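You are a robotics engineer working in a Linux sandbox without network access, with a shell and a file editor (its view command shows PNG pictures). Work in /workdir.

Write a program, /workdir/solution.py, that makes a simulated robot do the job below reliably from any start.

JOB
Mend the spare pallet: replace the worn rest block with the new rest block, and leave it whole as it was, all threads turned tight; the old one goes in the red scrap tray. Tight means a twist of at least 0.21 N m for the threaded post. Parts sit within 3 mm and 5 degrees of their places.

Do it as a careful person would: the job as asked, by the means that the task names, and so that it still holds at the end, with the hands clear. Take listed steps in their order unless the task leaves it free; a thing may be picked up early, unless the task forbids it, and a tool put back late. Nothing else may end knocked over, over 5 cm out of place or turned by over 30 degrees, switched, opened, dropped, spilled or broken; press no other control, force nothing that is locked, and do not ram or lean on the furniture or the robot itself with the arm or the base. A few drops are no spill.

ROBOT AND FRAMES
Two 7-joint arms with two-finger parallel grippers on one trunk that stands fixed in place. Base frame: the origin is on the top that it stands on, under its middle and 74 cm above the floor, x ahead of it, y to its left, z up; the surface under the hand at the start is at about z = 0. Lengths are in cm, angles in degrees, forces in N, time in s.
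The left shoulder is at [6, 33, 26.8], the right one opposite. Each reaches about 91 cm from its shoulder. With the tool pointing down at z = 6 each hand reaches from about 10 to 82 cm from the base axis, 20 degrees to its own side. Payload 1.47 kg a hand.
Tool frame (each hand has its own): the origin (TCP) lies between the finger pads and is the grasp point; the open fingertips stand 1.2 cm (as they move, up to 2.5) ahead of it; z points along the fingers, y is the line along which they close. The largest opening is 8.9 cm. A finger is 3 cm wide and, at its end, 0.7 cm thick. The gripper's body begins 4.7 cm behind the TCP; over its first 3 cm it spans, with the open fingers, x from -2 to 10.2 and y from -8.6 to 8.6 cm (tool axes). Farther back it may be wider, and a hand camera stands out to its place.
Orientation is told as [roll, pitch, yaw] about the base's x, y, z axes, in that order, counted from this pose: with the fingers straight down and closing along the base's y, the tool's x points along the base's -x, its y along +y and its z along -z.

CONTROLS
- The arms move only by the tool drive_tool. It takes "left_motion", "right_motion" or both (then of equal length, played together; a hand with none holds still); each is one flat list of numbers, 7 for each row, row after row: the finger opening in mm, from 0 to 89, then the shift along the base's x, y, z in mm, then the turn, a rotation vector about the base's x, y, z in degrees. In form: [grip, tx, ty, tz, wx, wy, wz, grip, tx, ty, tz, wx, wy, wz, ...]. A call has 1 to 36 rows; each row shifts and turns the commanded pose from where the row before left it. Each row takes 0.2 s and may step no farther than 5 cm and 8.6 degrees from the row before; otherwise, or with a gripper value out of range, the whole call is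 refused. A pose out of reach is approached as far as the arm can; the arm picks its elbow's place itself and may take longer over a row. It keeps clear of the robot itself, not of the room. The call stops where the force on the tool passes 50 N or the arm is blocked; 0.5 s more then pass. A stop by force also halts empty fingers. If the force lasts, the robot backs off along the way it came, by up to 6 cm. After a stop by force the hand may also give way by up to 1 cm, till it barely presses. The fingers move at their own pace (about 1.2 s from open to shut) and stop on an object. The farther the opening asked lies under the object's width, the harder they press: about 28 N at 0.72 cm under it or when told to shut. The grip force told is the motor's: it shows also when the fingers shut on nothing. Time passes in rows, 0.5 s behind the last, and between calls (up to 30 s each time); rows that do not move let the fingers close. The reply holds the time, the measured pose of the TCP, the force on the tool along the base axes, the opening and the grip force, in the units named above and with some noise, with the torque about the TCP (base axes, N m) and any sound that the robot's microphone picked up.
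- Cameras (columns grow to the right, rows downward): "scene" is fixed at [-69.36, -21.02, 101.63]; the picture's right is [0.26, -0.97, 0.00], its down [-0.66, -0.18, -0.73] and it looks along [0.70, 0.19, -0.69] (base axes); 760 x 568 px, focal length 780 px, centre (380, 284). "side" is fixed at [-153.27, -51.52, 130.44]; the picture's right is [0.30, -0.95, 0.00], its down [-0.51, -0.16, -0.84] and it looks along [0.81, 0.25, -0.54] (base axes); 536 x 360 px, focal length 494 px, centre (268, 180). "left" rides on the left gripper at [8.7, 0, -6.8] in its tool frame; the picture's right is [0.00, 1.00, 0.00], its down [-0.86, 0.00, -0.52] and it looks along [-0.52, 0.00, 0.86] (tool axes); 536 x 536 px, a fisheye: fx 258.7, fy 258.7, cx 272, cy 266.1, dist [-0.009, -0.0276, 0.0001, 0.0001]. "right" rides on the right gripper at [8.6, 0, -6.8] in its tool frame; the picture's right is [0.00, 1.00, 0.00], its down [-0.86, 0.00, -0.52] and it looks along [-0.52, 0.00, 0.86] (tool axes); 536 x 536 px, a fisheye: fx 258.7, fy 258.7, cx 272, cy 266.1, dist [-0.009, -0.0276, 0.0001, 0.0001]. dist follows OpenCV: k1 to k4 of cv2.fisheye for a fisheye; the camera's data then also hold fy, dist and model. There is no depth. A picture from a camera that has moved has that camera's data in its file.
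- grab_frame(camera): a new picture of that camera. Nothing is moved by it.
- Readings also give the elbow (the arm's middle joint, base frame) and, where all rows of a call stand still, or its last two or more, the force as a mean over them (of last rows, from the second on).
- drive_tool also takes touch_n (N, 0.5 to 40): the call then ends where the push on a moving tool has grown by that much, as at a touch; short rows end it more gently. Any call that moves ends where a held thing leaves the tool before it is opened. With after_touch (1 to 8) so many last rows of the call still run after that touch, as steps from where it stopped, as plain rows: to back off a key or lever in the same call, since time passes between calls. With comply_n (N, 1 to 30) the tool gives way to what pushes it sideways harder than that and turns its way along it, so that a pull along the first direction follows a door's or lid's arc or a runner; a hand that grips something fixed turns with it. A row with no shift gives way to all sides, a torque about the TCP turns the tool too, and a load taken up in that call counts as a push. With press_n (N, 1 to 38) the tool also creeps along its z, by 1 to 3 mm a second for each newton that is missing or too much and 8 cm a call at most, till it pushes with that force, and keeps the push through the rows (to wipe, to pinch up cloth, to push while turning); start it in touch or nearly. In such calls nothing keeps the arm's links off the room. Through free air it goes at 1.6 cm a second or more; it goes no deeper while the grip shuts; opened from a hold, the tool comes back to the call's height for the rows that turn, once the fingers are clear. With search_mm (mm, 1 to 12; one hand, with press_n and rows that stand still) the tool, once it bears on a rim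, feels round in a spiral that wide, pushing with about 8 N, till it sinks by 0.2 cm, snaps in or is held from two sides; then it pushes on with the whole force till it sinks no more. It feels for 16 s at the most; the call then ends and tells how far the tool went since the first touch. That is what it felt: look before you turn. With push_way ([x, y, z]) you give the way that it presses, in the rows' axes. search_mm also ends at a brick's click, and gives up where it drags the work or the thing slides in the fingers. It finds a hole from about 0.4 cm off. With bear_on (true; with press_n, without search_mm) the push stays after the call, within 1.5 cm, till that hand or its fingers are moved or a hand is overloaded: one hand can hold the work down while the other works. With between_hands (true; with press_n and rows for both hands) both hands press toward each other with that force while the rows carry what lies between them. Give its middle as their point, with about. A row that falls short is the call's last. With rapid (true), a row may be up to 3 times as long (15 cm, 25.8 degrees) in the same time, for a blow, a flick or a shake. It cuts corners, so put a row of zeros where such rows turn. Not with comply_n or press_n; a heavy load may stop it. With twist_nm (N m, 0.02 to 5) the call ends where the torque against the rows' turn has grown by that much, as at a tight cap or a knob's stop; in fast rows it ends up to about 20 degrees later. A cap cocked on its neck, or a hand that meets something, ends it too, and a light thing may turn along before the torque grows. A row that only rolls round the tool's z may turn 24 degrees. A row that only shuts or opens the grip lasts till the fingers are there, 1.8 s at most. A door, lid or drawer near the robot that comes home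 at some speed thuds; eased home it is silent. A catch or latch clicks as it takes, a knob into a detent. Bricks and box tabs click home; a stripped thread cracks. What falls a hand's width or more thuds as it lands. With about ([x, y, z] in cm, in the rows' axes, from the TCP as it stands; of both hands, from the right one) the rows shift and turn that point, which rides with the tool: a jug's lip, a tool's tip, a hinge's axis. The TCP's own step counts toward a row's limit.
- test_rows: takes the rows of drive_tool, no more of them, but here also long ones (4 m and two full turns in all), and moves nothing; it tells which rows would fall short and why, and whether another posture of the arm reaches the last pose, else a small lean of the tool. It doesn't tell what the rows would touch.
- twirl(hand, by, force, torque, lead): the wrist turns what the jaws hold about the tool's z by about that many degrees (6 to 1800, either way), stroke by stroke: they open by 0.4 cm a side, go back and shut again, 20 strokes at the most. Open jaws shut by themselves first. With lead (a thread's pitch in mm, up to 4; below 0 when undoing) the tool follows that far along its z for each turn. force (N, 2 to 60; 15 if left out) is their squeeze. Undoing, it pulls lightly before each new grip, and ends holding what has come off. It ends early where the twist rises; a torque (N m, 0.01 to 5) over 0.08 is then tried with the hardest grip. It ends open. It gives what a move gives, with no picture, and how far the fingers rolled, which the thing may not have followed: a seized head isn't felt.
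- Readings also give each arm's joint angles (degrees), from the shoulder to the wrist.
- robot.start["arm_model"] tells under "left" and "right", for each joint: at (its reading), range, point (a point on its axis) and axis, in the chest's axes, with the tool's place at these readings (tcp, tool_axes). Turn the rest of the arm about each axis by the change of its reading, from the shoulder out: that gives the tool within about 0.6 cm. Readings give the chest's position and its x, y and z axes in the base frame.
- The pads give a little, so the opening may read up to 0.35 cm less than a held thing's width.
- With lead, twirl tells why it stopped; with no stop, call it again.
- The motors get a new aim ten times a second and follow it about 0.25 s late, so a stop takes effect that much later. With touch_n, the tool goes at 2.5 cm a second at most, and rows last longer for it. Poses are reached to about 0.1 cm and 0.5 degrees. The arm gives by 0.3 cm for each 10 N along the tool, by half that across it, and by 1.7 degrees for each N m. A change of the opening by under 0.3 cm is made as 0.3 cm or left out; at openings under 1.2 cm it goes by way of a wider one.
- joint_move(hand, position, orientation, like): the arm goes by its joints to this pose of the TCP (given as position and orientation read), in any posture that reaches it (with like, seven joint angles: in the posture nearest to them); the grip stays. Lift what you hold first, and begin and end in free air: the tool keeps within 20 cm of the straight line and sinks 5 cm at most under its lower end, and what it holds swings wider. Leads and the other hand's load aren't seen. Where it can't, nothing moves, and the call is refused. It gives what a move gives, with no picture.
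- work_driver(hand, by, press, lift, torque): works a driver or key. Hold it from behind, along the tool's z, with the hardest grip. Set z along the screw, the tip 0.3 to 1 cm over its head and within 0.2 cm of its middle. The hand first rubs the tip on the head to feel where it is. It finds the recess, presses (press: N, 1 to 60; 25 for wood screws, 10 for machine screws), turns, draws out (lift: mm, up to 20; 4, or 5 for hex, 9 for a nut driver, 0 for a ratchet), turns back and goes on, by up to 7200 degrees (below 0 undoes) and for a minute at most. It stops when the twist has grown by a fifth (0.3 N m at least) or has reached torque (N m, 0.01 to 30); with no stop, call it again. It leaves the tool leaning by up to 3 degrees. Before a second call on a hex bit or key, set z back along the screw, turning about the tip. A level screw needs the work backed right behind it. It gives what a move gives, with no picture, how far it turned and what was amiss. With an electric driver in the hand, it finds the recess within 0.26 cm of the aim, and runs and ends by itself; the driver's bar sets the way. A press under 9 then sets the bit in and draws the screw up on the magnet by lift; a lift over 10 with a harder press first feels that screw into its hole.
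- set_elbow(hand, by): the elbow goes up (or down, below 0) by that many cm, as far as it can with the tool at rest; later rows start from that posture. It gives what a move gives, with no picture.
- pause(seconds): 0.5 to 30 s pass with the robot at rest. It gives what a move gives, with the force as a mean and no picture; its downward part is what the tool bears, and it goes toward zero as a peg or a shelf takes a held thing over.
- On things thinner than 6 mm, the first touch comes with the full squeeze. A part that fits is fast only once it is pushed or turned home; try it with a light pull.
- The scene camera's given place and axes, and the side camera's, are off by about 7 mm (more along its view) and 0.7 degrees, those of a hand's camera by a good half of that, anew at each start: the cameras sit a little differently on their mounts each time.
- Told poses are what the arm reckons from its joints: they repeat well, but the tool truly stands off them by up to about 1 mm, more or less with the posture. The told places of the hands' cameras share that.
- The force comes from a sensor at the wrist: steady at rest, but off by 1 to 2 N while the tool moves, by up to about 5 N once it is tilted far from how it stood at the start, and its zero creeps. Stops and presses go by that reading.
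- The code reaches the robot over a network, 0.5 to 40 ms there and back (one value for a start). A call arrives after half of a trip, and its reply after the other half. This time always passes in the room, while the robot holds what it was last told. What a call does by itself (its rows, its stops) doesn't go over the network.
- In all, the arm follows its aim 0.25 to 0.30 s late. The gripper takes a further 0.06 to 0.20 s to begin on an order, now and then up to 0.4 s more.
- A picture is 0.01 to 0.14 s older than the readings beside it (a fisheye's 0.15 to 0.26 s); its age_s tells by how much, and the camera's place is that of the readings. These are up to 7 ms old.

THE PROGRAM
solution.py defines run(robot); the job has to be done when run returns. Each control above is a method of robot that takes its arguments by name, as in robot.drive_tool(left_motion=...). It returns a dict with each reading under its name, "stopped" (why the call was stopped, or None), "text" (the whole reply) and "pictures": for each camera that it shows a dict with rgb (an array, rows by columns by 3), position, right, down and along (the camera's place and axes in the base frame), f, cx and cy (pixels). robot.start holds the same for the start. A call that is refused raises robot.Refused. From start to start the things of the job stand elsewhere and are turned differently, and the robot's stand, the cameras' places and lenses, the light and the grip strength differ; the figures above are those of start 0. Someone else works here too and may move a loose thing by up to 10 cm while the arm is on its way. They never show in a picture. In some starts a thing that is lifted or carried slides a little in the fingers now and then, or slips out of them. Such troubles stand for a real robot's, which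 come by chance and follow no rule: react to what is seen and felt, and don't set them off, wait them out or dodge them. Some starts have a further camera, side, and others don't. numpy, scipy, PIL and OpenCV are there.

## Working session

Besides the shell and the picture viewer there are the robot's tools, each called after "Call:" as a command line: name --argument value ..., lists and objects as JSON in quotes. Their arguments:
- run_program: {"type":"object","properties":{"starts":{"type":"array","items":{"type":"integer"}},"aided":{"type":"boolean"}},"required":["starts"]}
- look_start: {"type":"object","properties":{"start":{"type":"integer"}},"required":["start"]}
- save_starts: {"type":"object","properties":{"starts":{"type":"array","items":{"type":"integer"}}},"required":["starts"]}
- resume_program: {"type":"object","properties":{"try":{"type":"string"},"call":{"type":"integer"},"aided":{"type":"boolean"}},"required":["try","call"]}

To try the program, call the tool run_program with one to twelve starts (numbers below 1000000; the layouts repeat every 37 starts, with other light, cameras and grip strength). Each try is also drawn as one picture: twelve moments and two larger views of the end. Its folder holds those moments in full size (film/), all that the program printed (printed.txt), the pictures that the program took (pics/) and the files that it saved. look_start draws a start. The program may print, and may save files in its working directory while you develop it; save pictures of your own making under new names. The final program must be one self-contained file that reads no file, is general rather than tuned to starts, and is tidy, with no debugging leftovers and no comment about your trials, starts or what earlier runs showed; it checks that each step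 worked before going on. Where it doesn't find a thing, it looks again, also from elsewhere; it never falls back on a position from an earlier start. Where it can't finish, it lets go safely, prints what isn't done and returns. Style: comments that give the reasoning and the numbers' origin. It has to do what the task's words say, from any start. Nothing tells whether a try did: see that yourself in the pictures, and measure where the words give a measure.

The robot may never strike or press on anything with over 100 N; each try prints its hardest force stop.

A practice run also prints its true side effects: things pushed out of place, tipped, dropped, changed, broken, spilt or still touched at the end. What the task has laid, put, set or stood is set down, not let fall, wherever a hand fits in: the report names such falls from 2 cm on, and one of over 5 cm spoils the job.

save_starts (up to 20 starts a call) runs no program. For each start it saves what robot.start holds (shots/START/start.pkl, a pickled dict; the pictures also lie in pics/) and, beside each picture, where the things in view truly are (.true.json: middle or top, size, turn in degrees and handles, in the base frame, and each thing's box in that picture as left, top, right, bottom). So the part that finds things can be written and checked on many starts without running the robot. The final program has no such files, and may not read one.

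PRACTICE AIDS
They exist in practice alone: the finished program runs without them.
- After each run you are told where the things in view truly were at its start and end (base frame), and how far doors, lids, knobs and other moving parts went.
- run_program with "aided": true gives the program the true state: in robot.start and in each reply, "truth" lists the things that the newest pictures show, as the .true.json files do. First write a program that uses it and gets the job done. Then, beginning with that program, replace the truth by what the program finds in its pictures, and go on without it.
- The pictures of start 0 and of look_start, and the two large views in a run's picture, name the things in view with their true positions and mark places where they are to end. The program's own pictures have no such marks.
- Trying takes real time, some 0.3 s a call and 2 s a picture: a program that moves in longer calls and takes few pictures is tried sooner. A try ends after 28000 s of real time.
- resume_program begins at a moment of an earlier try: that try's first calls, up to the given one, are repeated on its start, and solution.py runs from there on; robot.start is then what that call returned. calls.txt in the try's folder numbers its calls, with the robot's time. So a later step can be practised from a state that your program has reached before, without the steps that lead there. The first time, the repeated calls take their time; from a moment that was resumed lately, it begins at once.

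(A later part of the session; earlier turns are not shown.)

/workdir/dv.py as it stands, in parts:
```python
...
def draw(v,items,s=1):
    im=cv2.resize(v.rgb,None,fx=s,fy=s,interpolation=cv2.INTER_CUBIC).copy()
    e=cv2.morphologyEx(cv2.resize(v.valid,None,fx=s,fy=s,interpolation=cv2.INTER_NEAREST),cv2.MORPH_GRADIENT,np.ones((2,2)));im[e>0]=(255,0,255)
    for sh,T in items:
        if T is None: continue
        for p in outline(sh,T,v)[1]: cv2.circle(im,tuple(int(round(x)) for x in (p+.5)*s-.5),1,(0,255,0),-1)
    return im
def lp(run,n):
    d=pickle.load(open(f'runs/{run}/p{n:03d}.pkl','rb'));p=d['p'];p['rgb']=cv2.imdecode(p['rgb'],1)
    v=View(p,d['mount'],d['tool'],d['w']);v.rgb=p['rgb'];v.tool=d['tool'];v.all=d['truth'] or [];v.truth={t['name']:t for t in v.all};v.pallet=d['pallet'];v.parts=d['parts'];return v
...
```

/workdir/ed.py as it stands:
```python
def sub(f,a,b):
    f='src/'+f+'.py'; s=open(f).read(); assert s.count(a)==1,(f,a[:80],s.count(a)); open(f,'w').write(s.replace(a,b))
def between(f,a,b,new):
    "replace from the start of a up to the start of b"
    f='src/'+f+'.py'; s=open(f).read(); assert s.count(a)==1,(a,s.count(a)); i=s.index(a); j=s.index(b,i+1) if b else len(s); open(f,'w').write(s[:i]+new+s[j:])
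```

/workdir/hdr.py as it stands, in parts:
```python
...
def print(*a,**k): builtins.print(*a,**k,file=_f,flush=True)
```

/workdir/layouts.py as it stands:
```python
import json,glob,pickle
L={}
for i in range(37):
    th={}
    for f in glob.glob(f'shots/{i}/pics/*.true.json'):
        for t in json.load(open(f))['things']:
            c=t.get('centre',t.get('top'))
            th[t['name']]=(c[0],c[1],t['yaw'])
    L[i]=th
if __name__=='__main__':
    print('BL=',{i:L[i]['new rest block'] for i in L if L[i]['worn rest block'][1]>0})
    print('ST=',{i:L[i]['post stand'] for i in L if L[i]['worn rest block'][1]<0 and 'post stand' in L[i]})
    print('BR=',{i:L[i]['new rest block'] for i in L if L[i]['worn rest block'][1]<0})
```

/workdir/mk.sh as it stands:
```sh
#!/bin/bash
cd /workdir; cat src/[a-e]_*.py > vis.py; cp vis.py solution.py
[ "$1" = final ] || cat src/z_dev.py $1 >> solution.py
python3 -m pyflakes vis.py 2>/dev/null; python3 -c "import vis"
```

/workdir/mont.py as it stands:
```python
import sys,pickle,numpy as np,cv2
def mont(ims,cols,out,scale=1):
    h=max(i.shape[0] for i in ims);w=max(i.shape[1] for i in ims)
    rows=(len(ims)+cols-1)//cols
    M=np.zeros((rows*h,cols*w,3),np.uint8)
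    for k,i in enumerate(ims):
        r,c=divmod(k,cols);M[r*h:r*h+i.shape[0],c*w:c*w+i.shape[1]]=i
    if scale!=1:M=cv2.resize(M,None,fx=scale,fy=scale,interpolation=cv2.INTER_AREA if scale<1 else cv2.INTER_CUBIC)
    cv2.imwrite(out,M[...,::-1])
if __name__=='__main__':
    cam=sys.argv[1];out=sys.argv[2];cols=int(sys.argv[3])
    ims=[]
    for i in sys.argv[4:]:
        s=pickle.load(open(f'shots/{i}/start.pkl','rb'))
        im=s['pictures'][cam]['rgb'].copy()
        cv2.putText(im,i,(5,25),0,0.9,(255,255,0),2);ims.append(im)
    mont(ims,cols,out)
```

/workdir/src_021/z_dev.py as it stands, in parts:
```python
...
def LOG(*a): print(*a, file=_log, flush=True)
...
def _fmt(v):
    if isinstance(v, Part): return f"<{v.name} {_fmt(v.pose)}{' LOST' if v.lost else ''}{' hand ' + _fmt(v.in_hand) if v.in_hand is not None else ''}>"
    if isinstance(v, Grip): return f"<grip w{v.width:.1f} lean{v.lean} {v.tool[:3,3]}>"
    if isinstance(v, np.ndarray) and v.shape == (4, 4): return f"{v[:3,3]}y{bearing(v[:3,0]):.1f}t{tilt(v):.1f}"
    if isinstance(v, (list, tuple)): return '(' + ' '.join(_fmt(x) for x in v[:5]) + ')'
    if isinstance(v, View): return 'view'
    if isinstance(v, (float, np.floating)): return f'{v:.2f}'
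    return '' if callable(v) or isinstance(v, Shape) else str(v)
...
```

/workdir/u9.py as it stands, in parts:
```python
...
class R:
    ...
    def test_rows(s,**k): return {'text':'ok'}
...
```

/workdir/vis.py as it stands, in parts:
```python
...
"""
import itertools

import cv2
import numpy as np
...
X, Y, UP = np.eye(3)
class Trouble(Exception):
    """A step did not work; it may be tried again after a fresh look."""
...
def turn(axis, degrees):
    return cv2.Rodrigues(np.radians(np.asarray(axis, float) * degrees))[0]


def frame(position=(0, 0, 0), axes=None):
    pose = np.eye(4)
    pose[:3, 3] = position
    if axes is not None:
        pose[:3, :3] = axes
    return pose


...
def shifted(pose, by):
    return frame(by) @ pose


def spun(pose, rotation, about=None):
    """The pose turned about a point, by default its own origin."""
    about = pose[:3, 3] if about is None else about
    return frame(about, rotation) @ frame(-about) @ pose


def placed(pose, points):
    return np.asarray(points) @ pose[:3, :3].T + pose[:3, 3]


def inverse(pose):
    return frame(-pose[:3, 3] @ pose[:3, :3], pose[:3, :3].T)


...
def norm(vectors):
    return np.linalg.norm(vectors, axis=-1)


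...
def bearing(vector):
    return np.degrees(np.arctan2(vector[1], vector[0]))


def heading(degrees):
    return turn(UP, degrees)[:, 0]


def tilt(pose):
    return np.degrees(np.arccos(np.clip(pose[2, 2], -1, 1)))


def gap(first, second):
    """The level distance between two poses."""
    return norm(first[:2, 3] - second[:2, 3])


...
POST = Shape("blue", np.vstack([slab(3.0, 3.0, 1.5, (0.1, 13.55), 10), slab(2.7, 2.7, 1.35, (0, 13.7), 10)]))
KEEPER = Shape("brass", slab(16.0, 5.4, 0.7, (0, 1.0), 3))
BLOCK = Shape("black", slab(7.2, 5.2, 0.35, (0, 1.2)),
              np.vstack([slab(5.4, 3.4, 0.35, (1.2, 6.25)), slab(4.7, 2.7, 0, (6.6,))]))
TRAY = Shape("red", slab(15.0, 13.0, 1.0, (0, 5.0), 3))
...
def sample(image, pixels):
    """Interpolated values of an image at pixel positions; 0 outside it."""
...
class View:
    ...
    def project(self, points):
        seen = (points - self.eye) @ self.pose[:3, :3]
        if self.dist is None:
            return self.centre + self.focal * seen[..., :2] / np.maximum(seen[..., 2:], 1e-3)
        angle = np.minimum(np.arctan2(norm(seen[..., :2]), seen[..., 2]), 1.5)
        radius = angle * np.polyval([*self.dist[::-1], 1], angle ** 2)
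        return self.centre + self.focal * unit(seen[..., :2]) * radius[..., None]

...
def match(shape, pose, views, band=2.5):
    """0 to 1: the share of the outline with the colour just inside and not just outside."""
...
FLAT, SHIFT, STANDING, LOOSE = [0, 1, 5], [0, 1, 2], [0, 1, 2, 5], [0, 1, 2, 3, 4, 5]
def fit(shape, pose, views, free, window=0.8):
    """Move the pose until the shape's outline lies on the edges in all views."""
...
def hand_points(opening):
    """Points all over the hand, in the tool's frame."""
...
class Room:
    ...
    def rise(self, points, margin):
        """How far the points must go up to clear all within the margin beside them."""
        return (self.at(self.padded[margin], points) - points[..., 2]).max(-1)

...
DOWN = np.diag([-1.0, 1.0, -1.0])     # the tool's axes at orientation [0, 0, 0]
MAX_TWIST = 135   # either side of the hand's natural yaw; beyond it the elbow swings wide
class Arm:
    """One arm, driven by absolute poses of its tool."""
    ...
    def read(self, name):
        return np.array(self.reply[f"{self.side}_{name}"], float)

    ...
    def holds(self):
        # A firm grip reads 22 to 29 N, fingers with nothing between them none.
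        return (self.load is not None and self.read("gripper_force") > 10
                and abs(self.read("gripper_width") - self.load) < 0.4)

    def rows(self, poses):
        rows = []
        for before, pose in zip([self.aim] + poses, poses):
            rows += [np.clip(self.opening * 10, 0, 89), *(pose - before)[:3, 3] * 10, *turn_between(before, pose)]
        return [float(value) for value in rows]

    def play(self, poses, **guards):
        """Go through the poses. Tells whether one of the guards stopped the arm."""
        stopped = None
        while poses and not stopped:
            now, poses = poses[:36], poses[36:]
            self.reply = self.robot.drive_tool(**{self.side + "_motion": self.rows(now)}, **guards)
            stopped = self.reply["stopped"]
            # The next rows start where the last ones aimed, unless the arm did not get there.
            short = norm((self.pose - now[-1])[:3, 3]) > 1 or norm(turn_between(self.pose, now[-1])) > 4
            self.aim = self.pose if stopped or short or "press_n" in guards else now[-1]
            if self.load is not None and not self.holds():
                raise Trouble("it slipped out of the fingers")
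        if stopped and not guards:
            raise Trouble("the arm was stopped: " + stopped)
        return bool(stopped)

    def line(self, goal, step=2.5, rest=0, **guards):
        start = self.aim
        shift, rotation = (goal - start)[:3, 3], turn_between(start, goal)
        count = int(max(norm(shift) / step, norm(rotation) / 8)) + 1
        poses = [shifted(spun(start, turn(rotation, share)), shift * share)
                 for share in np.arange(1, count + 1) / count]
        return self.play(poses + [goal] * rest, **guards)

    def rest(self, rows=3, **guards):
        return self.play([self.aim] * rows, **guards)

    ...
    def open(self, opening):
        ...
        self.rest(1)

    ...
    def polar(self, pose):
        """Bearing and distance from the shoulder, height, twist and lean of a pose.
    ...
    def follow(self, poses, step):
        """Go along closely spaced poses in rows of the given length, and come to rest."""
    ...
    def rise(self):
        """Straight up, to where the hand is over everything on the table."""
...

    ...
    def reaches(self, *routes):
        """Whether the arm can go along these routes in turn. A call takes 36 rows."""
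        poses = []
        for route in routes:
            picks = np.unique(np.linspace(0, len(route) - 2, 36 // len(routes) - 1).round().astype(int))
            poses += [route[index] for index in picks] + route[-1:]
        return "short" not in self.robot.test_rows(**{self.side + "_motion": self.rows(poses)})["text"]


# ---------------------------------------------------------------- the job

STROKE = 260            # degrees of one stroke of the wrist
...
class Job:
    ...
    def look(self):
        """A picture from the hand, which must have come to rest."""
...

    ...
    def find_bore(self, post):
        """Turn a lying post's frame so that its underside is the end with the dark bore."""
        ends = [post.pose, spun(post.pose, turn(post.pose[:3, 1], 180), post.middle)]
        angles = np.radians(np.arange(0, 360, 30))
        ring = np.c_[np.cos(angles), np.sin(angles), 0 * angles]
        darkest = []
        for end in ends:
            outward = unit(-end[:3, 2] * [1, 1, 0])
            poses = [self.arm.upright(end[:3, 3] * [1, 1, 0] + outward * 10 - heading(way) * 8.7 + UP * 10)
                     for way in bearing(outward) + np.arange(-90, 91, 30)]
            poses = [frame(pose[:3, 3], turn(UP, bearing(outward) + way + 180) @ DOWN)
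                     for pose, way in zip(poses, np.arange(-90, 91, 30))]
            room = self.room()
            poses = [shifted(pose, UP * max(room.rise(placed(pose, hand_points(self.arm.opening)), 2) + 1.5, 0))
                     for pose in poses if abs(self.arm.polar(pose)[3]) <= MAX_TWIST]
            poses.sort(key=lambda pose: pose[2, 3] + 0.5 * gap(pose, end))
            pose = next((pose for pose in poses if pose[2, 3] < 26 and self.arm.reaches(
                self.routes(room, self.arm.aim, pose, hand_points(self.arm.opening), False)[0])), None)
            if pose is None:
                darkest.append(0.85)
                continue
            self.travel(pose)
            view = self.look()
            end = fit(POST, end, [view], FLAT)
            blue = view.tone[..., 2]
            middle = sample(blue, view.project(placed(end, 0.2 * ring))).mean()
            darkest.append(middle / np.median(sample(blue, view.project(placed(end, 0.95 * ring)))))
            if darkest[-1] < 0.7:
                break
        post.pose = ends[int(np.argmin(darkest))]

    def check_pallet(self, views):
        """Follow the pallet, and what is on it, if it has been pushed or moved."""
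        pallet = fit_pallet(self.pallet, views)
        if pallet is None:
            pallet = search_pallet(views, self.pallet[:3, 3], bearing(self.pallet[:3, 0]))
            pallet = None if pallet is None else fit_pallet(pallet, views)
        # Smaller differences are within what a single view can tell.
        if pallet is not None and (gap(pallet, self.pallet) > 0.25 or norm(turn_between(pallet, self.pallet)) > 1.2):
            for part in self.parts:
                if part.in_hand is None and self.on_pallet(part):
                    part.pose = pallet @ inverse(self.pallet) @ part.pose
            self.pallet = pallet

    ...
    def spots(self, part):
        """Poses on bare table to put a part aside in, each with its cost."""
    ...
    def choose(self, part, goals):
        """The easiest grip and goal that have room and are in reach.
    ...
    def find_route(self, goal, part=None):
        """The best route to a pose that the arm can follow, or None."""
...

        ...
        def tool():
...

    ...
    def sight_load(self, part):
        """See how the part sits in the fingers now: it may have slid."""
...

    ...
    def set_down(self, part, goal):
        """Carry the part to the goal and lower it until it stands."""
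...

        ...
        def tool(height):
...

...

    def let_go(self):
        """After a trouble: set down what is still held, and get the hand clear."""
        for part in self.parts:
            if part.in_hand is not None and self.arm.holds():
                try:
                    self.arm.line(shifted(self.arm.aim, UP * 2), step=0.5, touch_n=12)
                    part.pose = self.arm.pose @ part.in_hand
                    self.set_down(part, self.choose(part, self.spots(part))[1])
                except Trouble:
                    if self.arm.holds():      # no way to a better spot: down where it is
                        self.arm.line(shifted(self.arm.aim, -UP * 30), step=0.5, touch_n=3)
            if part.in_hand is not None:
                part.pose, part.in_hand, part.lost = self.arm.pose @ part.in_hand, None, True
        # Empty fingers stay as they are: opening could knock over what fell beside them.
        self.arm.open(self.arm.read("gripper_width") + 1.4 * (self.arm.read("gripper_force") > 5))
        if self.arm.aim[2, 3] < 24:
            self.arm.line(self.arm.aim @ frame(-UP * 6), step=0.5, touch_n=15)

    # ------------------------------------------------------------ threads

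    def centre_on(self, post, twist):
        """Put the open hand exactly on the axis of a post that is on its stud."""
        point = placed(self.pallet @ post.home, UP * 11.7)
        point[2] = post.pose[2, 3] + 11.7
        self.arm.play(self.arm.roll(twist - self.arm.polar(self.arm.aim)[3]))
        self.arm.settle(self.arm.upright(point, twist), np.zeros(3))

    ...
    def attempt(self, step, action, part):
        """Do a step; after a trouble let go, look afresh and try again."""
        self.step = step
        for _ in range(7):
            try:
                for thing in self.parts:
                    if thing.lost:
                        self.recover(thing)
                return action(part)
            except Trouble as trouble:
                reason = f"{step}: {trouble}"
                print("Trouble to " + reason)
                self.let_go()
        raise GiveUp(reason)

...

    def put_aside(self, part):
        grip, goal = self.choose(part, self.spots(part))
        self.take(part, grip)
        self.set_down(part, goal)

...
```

```bash
cd /workdir && cat > e4.py <<'E'
from ed import *
sub('d_arm','''            self.reply = self.robot.drive_tool(**{self.side + "_motion": self.rows(now)}, **guards)
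''','''            try:
                self.reply = self.robot.drive_tool(**{self.side + "_motion": self.rows(now)}, **guards)
            except self.robot.Refused as refusal:
                raise Trouble(f"the move was refused ({refusal})") from None
''')
sub('d_arm','''        return "short" not in self.robot.test_rows(**{self.side + "_motion": self.rows(poses)})["text"]
''','''        try:
            return "short" not in self.robot.test_rows(**{self.side + "_motion": self.rows(poses)})["text"]
        except self.robot.Refused:
            return False
''')
between('e_job','''        ends = [post.pose, spun(post.pose''','''    def check_pallet(''','''        ends = [post.pose, spun(post.pose, turn(post.pose[:3, 1], 180), post.middle)]
        angles = np.radians(np.arange(0, 360, 30))
        ring = np.c_[np.cos(angles), np.sin(angles), 0 * angles]
        shades = []       # the light in the middle of each end against that round it
        for end in ends:
            view = self.face(end)
            if view is None:
                shades.append(0.85)
                continue
            end = fit(POST, end, [view], FLAT)
            middle, rim = (sample(view.tone[..., 2], view.project(placed(end, radius * ring))) for radius in (0.2, 0.95))
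            shades.append(middle.mean() / np.median(rim))
            if shades[-1] < 0.7:
                break
        post.pose = ends[int(np.argmin(shades))]

    def face(self, end):
        """A view of a lying post's underside from 10 cm before it, or None."""
        room, hand = self.room(), hand_points(self.arm.opening)
        outward = bearing(-end[:3, 2])
        eye = end[:3, 3] * [1, 1, 0] + (heading(outward) + UP) * 10
        poses = [frame(eye - heading(way) * 8.7, turn(UP, way + 180) @ DOWN) for way in outward + np.arange(-90, 91, 30)]
        poses = [shifted(pose, UP * max(room.rise(placed(pose, hand), 2) + 1.5, 0)) for pose in poses]
        for pose in sorted(poses, key=lambda pose: pose[2, 3] + 0.5 * gap(pose, end)):
            route = pose[2, 3] < 26 and abs(self.arm.polar(pose)[3]) <= MAX_TWIST and self.find_route(pose)
            if route:
                self.arm.follow(route, 4)
                return self.look()
        return None

''')
sub('e_job','''        view = self.look()
        pose = fit(part.shape, self.arm.pose @ part.in_hand, [view], STANDING, 0.8)
        if match(part.shape, pose, [view]) > 0.5:
            part.in_hand = inverse(self.arm.pose) @ pose
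        return view
''','''        view = self.look()
        poses = [fit(part.shape, self.arm.pose @ part.in_hand @ frame(-UP * slide), [view], STANDING)
                 for slide in (0, 1.2)]
        scores = [match(part.shape, pose, [view]) - handicap for pose, handicap in zip(poses, (0, 0.1))]
        if max(scores) > 0.5:
            part.in_hand = inverse(self.arm.pose) @ poses[np.argmax(scores)]
        return view
''')
between('e_job','''    def let_go(self):''','''    # ------------------------------------------------------------ threads''','''    def let_go(self):
        """After a trouble: set down what is still held, and get the hand clear."""
        for part in self.parts:
            if part.in_hand is not None and self.arm.holds():
                with suppress(Trouble):
                    self.arm.line(shifted(self.arm.aim, UP * 2), step=0.5, rest=2, touch_n=12)
                    self.sight_load(part)
                    part.pose = self.arm.pose @ part.in_hand
                    self.set_down(part, self.choose(part, self.spots(part))[1])
            if part.in_hand is not None and self.arm.holds():
                with suppress(Trouble):       # no way to a better spot: down where it is
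                    self.arm.line(shifted(self.arm.aim, -UP * 30), step=0.5, touch_n=3)
            if part.in_hand is not None:
                part.pose, part.in_hand, part.lost = self.arm.pose @ part.in_hand, None, True
        with suppress(Trouble):
            # Empty fingers stay as they are: opening could knock over what fell beside them.
            self.arm.open(self.arm.read("gripper_width") + 1.4 * (self.arm.read("gripper_force") > 5))
            if self.arm.aim[2, 3] < 24:
                self.arm.line(self.arm.aim @ frame(-UP * 6), step=0.5, touch_n=15)

''')
sub('a_head','import itertools\n','import itertools\nfrom contextlib import suppress\n')
sub('e_job','''    def put_aside(self, part):
''','''    def put_aside(self, part):
        if tilt(part.pose) < 3 and part.pose[2, 3] < 0.3:     # it stands on the table already
            return
''')
sub('e_job','''                reason = f"{step}: {trouble}"
                print("Trouble to " + reason)
''','''                reason = str(trouble)
                print(f"Trouble to {step}: {reason}.")
''')
E
python3 e4.py && cat > mkdrop.py <<'E'
import sys,json
from layouts import L
plan=eval(sys.argv[1])   # {layout: {step prefix: share}}
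print('''
_L=%r
_PLAN=%r
_follow=Arm.follow
def _travel(self, goal, part=None):
    if not hasattr(self,'_plan'):
        k=min(_L,key=lambda i:norm(np.array(_L[i][:2])-self.new.pose[:2,3])+abs((bearing(self.new.pose[:3,0])-_L[i][2]+90)%%180-90)/10)
        self._plan=dict(_PLAN.get(k,{})); LOG('PLAN',k,self._plan)
    key=next((k for k in self._plan if self.step.startswith(k)),None) if part else None
    if key is None: return _travel0(self,goal,part)
    share=self._plan.pop(key); route=self.find_route(goal,part)
    n=max(int(len(route)*abs(share)),1)
    self.arm.follow(route[:n],1.6)
    LOG('DROP',key,share,_fmt(self.arm.pose@part.in_hand))
    a=self.arm; o,l=a.opening,a.load; a.load=None
    if share<0: a.line(spun(a.aim,turn(a.aim[:3,1],12)))
    a.opening=l+(0.5 if share>0 else 1.5); a.rest(3); a.opening=o; a.rest(3); a.load=l
    if not a.holds(): raise Trouble('it slipped out of the fingers')
    _travel0(self,goal,part)
_travel0=Job.travel; Job.travel=_travel
'''%({i:L[i]['new rest block'] for i in plan},plan))
E
python3 mkdrop.py "{16:{'screw post 1':1,'put the new':1},17:{'screw post 2':1,'put the keeper':1},18:{'take post 1':.6,'put the worn':1},19:{'take post 2':-1,'put the new':.6},21:{'screw post 1':-.7,'take the keeper':.4},22:{'put the worn':.4,'put the keeper':.7}}" > x_drop.py && ./mk.sh x_drop.py
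```

```text
(no output)
```

Call:
run_program --starts '[16,17,18,19,21,22,15,7]' --aided true

```text
start 16: the program ran to its end; ended at 693 s after 458 calls; force stops 0; side effects: none; picture: runs/022_start16/film.png
truly, at the start (base frame, cm): new rest block middle [25.2, -41.3, 3.3], turned 127.0 degrees; keeper plate middle [27.0, -29.6, 4.1], turned -45.0 degrees; threaded post middle [22.8, -25.3, 11.5], turned -45.0 degrees; threaded post middle [31.3, -33.8, 11.5], turned -45.0 degrees; worn rest block middle [27.0, -29.6, 5.7], turned -45.0 degrees; red scrap tray top [53.3, -52.1, 0.4], turned -56.0 degrees; leaflet middle [45.1, -7.0, 13.3], turned -47.0 degrees; spare pallet middle [30.7, -25.8, 3.0], turned -45.0 degrees; post stand middle [12.4, -5.5, 1.5], turned -65.0 degrees; scrap tray middle [53.3, -52.1, 2.5], turned -56.0 degrees
truly, at the end (base frame, cm): new rest block middle [26.7, -29.9, 5.7], turned 136.0 degrees; keeper plate middle [26.7, -29.9, 4.1], turned -43.0 degrees; threaded post middle [22.4, -25.7, 11.5], turned 26.0 degrees; threaded post middle [31.0, -34.1, 11.4], turned -171.0 degrees; worn rest block middle [53.2, -52.1, 3.7], turned -56.0 degrees; red scrap tray top [53.3, -52.1, 0.4], turned -56.0 degrees; spare pallet middle [30.3, -26.1, 3.0], turned -44.0 degrees; leaflet middle [45.1, -7.0, 13.3], turned -47.0 degrees; post stand middle [12.4, -5.5, 1.5], turned -65.0 degrees; scrap tray middle [53.3, -52.1, 2.5], turned -56.0 degrees
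Trouble to put the new block on: it slipped out of the fingers.
The pallet is mended.

start 17: the program ran to its end; ended at 556 s after 389 calls; force stops 0; side effects: sp post on the floor; picture: runs/022_start17/film.png
truly, at the start (base frame, cm): new rest block middle [7.9, 12.4, 3.3], turned 85.0 degrees; keeper plate middle [27.0, 29.6, 4.1], turned -135.0 degrees; threaded post middle [31.3, 33.8, 11.5], turned -135.0 degrees; threaded post middle [22.8, 25.3, 11.5], turned -135.0 degrees; worn rest block middle [27.0, 29.6, 5.7], turned -135.0 degrees; red scrap tray top [19.5, -5.5, 0.4], turned -156.0 degrees; post stand middle [50.6, 42.3, 1.5], turned -118.0 degrees; spare pallet middle [30.7, 25.8, 3.0], turned -135.0 degrees; scrap tray middle [19.5, -5.5, 2.5], turned -156.0 degrees
truly, at the end (base frame, cm): new rest block middle [27.0, 29.6, 5.7], turned -135.0 degrees; keeper plate middle [27.0, 29.6, 4.1], turned -135.0 degrees; threaded post middle [31.2, 33.8, 11.5], turned -49.0 degrees; threaded post middle [-8.9, 61.2, -72.5], turned 30.0 degrees; worn rest block middle [19.3, -5.5, 3.7], turned 145.0 degrees; red scrap tray top [19.5, -5.5, 0.4], turned -156.0 degrees; spare pallet middle [30.7, 25.9, 3.0], turned -135.0 degrees; leaflet middle [53.7, 10.0, 13.3], turned -126.0 degrees; scrap tray middle [19.5, -5.5, 2.5], turned -156.0 degrees
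Trouble to put the keeper plate back: it slipped out of the fingers.
Trouble to screw post 2 on: it slipped out of the fingers.
Trouble to screw post 2 on: it is nowhere to be seen.
Trouble to screw post 2 on: it is nowhere to be seen.
Trouble to screw post 2 on: it is nowhere to be seen.
Trouble to screw post 2 on: it is nowhere to be seen.
Trouble to screw post 2 on: it is nowhere to be seen.
Trouble to screw post 2 on: it is nowhere to be seen.
Not done: screw post 2 on, and all after it (it is nowhere to be seen).

start 18: the program ran to its end; ended at 288 s after 188 calls; force stops 0; side effects: none; picture: runs/022_start18/film.png
truly, at the start (base frame, cm): new rest block middle [3.9, 10.9, 3.3], turned -8.0 degrees; keeper plate middle [27.0, 22.5, 4.1], turned -135.0 degrees; threaded post middle [31.3, 26.7, 11.5], turned -135.0 degrees; threaded post middle [22.8, 18.2, 11.5], turned -135.0 degrees; worn rest block middle [27.0, 22.5, 5.7], turned -135.0 degrees; red scrap tray top [13.4, -8.9, 0.4], turned -158.0 degrees; post stand middle [42.9, 39.3, 1.5], turned -120.0 degrees; spare pallet middle [30.7, 18.8, 3.0], turned -135.0 degrees
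truly, at the end (base frame, cm): new rest block middle [3.9, 10.9, 3.3], turned -8.0 degrees; keeper plate middle [28.0, 44.6, 0.5], turned -120.0 degrees; threaded post middle [47.1, 11.6, 6.9], turned -91.0 degrees; threaded post middle [37.7, 2.5, 6.9], turned -86.0 degrees; worn rest block middle [18.6, -9.0, 3.7], turned 113.0 degrees; red scrap tray top [13.9, -9.2, 0.4], turned -157.0 degrees; scrap tray middle [13.9, -9.2, 2.5], turned -157.0 degrees
Trouble to put the worn block in the tray: it slipped out of the fingers.
Trouble to put the worn block in the tray: the hand cannot get at it.
Trouble to put the worn block in the tray: the hand cannot get at it.
Trouble to put the worn block in the tray: the hand cannot get at it.
Trouble to put the worn block in the tray: the hand cannot get at it.
Trouble to put the worn block in the tray: the hand cannot get at it.
Trouble to put the worn block in the tray: the hand cannot get at it.
Not done: put the worn block in the tray, and all after it (the hand cannot get at it).

start 19: the program ran to its end; ended at 293 s after 185 calls; force stops 0; side effects: none; picture: runs/022_start19/film.png
truly, at the start (base frame, cm): new rest block middle [37.7, -52.2, 3.3], turned -25.0 degrees; keeper plate middle [27.0, -29.6, 4.1], turned -45.0 degrees; threaded post middle [22.8, -25.3, 11.5], turned -45.0 degrees; threaded post middle [31.3, -33.8, 11.5], turned -45.0 degrees; worn rest block middle [27.0, -29.6, 5.7], turned -45.0 degrees; red scrap tray top [54.4, -48.3, 0.4], turned -45.0 degrees; leaflet middle [54.4, 1.7, 13.3], turned -45.0 degrees; spare pallet middle [30.7, -25.8, 3.0], turned -45.0 degrees; post stand middle [20.6, -5.2, 1.5], turned -52.0 degrees; scrap tray middle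 [54.4, -48.3, 2.5], turned -45.0 degrees
truly, at the end (base frame, cm): new rest block middle [37.7, -52.2, 3.3], turned -25.0 degrees; keeper plate middle [23.9, -49.6, 0.5], turned -90.0 degrees; threaded post middle [38.7, -9.5, 6.9], turned -30.0 degrees; threaded post middle [47.3, -16.1, 6.9], turned -30.0 degrees; worn rest block middle [39.4, -34.1, 5.7], turned -45.0 degrees; red scrap tray top [54.4, -48.3, 0.4], turned -45.0 degrees; scrap tray middle [54.4, -48.3, 2.5], turned -45.0 degrees; spare pallet middle [30.7, -25.8, 3.0], turned -45.0 degrees
Trouble to put the worn block in the tray: it slipped out of the fingers.
Trouble to put the worn block in the tray: the hand cannot get at it.
Trouble to put the worn block in the tray: the hand cannot get at it.
Trouble to put the worn block in the tray: the hand cannot get at it.
Trouble to put the worn block in the tray: the hand cannot get at it.
Trouble to put the worn block in the tray: the hand cannot get at it.
Trouble to put the worn block in the tray: the hand cannot get at it.
Not done: put the worn block in the tray, and all after it (the hand cannot get at it).

start 21: the program ran to its end; ended at 250 s after 153 calls; force stops 0; side effects: none; picture: runs/022_start21/film.png
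truly, at the start (base frame, cm): new rest block middle [1.6, 11.4, 3.3], turned -48.0 degrees; keeper plate middle [27.0, 29.6, 4.1], turned -135.0 degrees; threaded post middle [31.3, 33.8, 11.5], turned -135.0 degrees; threaded post middle [22.8, 25.3, 11.5], turned -135.0 degrees; worn rest block middle [27.0, 29.6, 5.7], turned -135.0 degrees; red scrap tray top [13.8, 6.0, 0.4], turned -137.0 degrees; spare pallet middle [30.7, 25.8, 3.0], turned -135.0 degrees; post stand middle [52.0, 37.3, 1.5], turned -109.0 degrees
truly, at the end (base frame, cm): new rest block middle [1.6, 11.4, 3.3], turned -48.0 degrees; keeper plate middle [26.6, 38.4, 1.2], turned -134.0 degrees; threaded post middle [41.0, 47.6, 6.9], turned -31.0 degrees; threaded post middle [42.8, 15.2, 6.9], turned -88.0 degrees; worn rest block middle [27.0, 29.5, 5.7], turned -135.0 degrees; red scrap tray top [13.8, 6.0, 0.4], turned -137.0 degrees; spare pallet middle [30.7, 25.8, 3.0], turned -135.0 degrees; post stand middle [52.0, 37.3, 1.5], turned -109.0 degrees; scrap tray middle [13.8, 6.0, 2.5], turned -137.0 degrees; leaflet middle [51.8, 1.6, 13.3], turned -147.0 degrees
Trouble to take the keeper plate off: it slipped out of the fingers.
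Trouble to take the keeper plate off: the hand cannot get at it.
Trouble to take the keeper plate off: the hand cannot get at it.
Trouble to take the keeper plate off: the hand cannot get at it.
Trouble to take the keeper plate off: the hand cannot get at it.
Trouble to take the keeper plate off: the hand cannot get at it.
Trouble to take the keeper plate off: the hand cannot get at it.
Not done: take the keeper plate off, and all after it (the hand cannot get at it).

start 22: the program ran to its end; ended at 420 s after 284 calls; force stops 0; side effects: none; picture: runs/022_start22/film.png
truly, at the start (base frame, cm): new rest block middle [9.0, 14.6, 3.3], turned -37.0 degrees; keeper plate middle [27.0, 29.6, 4.1], turned -135.0 degrees; threaded post middle [31.3, 33.8, 11.5], turned -135.0 degrees; threaded post middle [22.8, 25.3, 11.5], turned -135.0 degrees; worn rest block middle [27.0, 29.6, 5.7], turned -135.0 degrees; red scrap tray top [22.1, -2.2, 0.4], turned -153.0 degrees; post stand middle [42.6, 49.3, 1.5], turned -150.0 degrees; spare pallet middle [30.7, 25.8, 3.0], turned -135.0 degrees; scrap tray middle [22.1, -2.2, 2.5], turned -153.0 degrees
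truly, at the end (base frame, cm): 
Trouble to put the keeper plate back: it slipped out of the fingers.
Trouble to put the keeper plate back: the fingers did not close on it.
Trouble to put the keeper plate back: the fingers did not close on it.
Trouble to put the keeper plate back: the fingers did not close on it.
Trouble to put the keeper plate back: the fingers did not close on it.
Trouble to put the keeper plate back: the fingers did not close on it.
Trouble to put the keeper plate back: the fingers did not close on it.
Not done: put the keeper plate back, and all after it (the fingers did not close on it).

start 15: the program ran to its end; ended at 579 s after 388 calls; force stops 0; side effects: sp post on the floor; picture: runs/022_start15/film.png
truly, at the start (base frame, cm): new rest block middle [11.0, 4.5, 3.3], turned 48.0 degrees; keeper plate middle [27.0, 22.5, 4.1], turned -135.0 degrees; threaded post middle [31.3, 26.7, 11.5], turned -135.0 degrees; threaded post middle [22.8, 18.2, 11.5], turned -135.0 degrees; worn rest block middle [27.0, 22.5, 5.7], turned -135.0 degrees; red scrap tray top [14.7, -11.5, 0.4], turned -137.0 degrees; leaflet middle [51.0, -4.3, 13.3], turned -139.0 degrees; scrap tray middle [14.7, -11.5, 2.5], turned -137.0 degrees
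truly, at the end (base frame, cm): new rest block middle [27.0, 22.5, 5.7], turned 45.0 degrees; keeper plate middle [27.0, 22.5, 4.1], turned -135.0 degrees; threaded post middle [31.2, 26.8, 11.5], turned -68.0 degrees; threaded post middle [-26.8, 33.3, -72.5], turned 179.0 degrees; worn rest block middle [14.4, -11.3, 3.7], turned 134.0 degrees; red scrap tray top [14.7, -11.5, 0.4], turned -137.0 degrees; spare pallet middle [30.7, 18.8, 3.0], turned -135.0 degrees; scrap tray middle [14.7, -11.5, 2.5], turned -137.0 degrees; leaflet middle [51.0, -4.3, 13.3], turned -139.0 degrees
Trouble to put the keeper plate back: it slipped out of the fingers.
Trouble to screw post 2 on: it slipped out of the fingers.
Trouble to screw post 2 on: it is nowhere to be seen.
Trouble to screw post 2 on: it is nowhere to be seen.
Trouble to screw post 2 on: it is nowhere to be seen.
Trouble to screw post 2 on: it is nowhere to be seen.
Trouble to screw post 2 on: it is nowhere to be seen.
Trouble to screw post 2 on: it is nowhere to be seen.
Not done: screw post 2 on, and all after it (it is nowhere to be seen).

start 7: the program ran to its end; ended at 756 s after 466 calls; force stops 0; side effects: none; picture: runs/022_start7/film.png
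truly, at the start (base frame, cm): new rest block middle [27.2, -50.9, 3.3], turned 143.0 degrees; keeper plate middle [27.0, -29.6, 4.1], turned -45.0 degrees; threaded post middle [22.8, -25.3, 11.5], turned -45.0 degrees; threaded post middle [31.3, -33.8, 11.5], turned -45.0 degrees; worn rest block middle [27.0, -29.6, 5.7], turned -45.0 degrees; red scrap tray top [51.7, -44.5, 0.4], turned -11.0 degrees; leaflet middle [49.0, -3.8, 13.3], turned -49.0 degrees; spare pallet middle [30.7, -25.8, 3.0], turned -45.0 degrees; scrap tray middle [51.7, -44.5, 2.5], turned -11.0 degrees; post stand middle [13.7, -12.9, 1.5], turned -42.0 degrees
truly, at the end (base frame, cm): new rest block middle [26.5, -29.9, 5.7], turned 136.0 degrees; keeper plate middle [26.5, -29.9, 4.1], turned -44.0 degrees; threaded post middle [22.2, -25.7, 11.4], turned -102.0 degrees; threaded post middle [30.8, -34.0, 11.4], turned -142.0 degrees; worn rest block middle [51.6, -44.6, 3.7], turned -41.0 degrees; red scrap tray top [51.7, -44.5, 0.4], turned -11.0 degrees; spare pallet middle [30.2, -26.1, 3.0], turned -44.0 degrees; post stand middle [13.7, -12.9, 1.5], turned -42.0 degrees; leaflet middle [49.0, -3.8, 13.3], turned -49.0 degrees; scrap tray middle [51.7, -44.5, 2.5], turned -11.0 degrees
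Trouble to put the new block on: it slipped out of the fingers.
The pallet is mended.
```

```bash
cd /workdir && for s in 19 21 22 18; do echo "=== $s"; grep -B5 -A26 -m1 'slipped' runs/022_start$s/log.txt | grep -v 'test_rows\|picture\|fit_pallet\|^> let\|^< let' | sed -e 's/ q \[[^]]*\]//; s/, / /g; s/  */ /g' | cut -c1-210 | head -20; done
cat > u10.py <<'E'
from dv import *
import sys
ims=[]
for a in sys.argv[1:]:
    run,n=a.split(':')
    if n=='f': ims.append(cv2.resize(cv2.imread(sorted(glob.glob(f'runs/{run}/film/11_*'))[0])[...,::-1],(600,536))); continue
    if n.startswith('-'): n=sorted(glob.glob(f'runs/{run}/p[0-9]*.pkl'))[int(n)][-7:-4]
    v=lp(run,int(n)); its=[]
    for nm,p,h in v.parts:
        sh=POST if nm=='post' else KEEPER if 'keeper' in nm else TRAY if 'tray' in nm else BLOCK
        its.append((sh,p if h is None else v.tool@h))
    ims.append(draw(v,its,1))
mont(ims,3,'v/a.png',1)
E
python3 u10.py 022_start19:f 022_start21:f 022_start22:f 022_start19:-1 022_start21:-1 022_start22:-1
```

```text
=== 19
=== 21
 #134 t225.9 n7 [27.99 35.75 12.85] [0.0 -0.3 -151.8] F [-0.25 0.64 -1.52] T 0.0 w 5.4 27.9 
DROP take the keeper 0.4 [28.02 35.69 10.7 ]y-151.4t0.1
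 #135 t227.3 n3 [27.99 35.75 12.85] [0.0 -0.3 -151.8] F [-0.32 0.11 -0.09] T 0.0 w 5.85 0.1 
 #136 t228.9 n3 [27.99 35.75 12.85] [0.0 -0.3 -151.8] F [-0.35 0.14 0.24] T 0.0 w 4.37 0.0 
!! set_down it slipped out of the fingers
 #137 t229.8 n1 [27.99 35.75 12.85] [0.0 -0.3 -151.8] F [-0.37 0.13 0.26] T 0.0 w 4.37 0.0 
 #138 t232.8 n12 touch_n=15 [27.96 35.72 18.84] [0.0 -0.2 -151.8] F [-0.3 0.3 -0.2] T 0.0 w 4.37 0.1 
> recover <keeper plate [28.02 35.69 10.7 ]y-151.4t0.1 LOST>
 #140 t236.2 n14 [27.96 35.75 24.01] [0.0 -0.3 -63.1] F [-0.92 0.17 0.31] T 0.0 w 4.37 0.1 
 #143 t240.2 n16 [27.96 35.67 23.96] [0.1 -0.3 -173.0] F [-0.2 0.6 0.24] T 0.01 w 4.37 0.0 
 #146 t244.2 n16 [27.96 35.7 24.01] [0.0 -0.1 76.9] F [-0.28 0.6 0.28] T 0.0 w 4.37 0.1 
< check_pallet = None pallet [26.85 29.49 2.4 ]y-134.6t0.0 
< search = [26.53 38.33 0.52]y46.5t10.5 
< recover <keeper plate [26.53 38.33 0.52]y46.5t10.5> = None cpu1.2
!! choose the hand cannot get at it
 #148 t246.0 n1 [27.96 35.7 24.01] [0.0 -0.1 77.0] F [-0.28 0.57 0.28] T 0.0 w 4.37 0.1 
!! choose the hand cannot get at it
 #149 t246.8 n1 [27.96 35.7 24.0] [0.0 -0.1 77.0] F [-0.29 0.58 0.27] T 0.0 w 4.37 0.0 
=== 22
 #199 t321.5 n14 [28.06 35.0 12.66] [-0.2 0.3 -142.3] F [0.49 -1.01 -1.46] T 0.01 w 5.4 28.1 
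DROP put the keeper 0.7 [28.01 35.14 10.44]y-141.4t0.3
 #200 t322.8 n3 [28.06 35.0 12.65] [-0.2 0.3 -142.3] F [0.45 -0.72 -0.08] T 0.01 w 5.83 0.1 
 #201 t324.4 n3 [28.06 35.0 12.65] [-0.2 0.3 -142.3] F [0.43 -0.71 0.33] T 0.01 w 4.35 0.0 
!! fit_on it slipped out of the fingers
 #202 t325.1 n1 [28.06 35.0 12.65] [-0.2 0.3 -142.3] F [0.42 -0.74 0.32] T 0.01 w 4.35 0.2 
 #203 t328.1 n12 touch_n=15 [28.05 35.01 18.72] [-0.2 0.3 -142.3] F [0.3 -0.9 0.5] T 0.0 w 4.35 0.0 
> recover <keeper plate [28.01 35.14 10.43]y-141.4t0.3 LOST>
 #205 t331.0 n12 [28.08 35.02 23.71] [-0.2 -0.1 -65.6] F [0.3 -0.89 0.44] T 0.01 w 4.35 0.0 
 #208 t334.9 n16 [28.07 35.02 23.76] [0.1 0.0 -175.4] F [0.35 -0.76 0.17] T 0.01 w 4.35 0.0 
 #211 t338.7 n16 [28.08 35.02 23.76] [-0.1 0.3 74.4] F [0.36 -0.67 0.06] T 0.01 w 4.35 0.1 
< check_pallet = None pallet [26.86 29.68 2.4 ]y-134.8t0.0 
< search = [23.05 41.41 0.43]y41.7t12.9 
< recover <keeper plate [23.05 41.41 0.43]y41.7t12.9> = None cpu1.0
< choose <keeper plate [23.05 41.41 0.43]y41.7t12.9> = (<grip w5.4 lean0 [0. 0. 2.72]> [26.86 29.68 3.6 ]y-134.8t0.0) 
> take <keeper plate [23.05 41.41 0.43]y41.7t12.9> <grip w5.4 lean0 [0. 0. 2.72]>
 #215 t341.0 n1 [28.08 35.02 23.75] [0.0 0.3 74.5] F [0.39 -0.79 0.03] T 0.01 w 7.56 0.1 
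 #217 t346.0 n22 [21.43 43.28 11.62] [12.7 0.2 -139.3] F [0.62 -0.58 0.02] T 0.01 w 7.56 0.0 
=== 18
```

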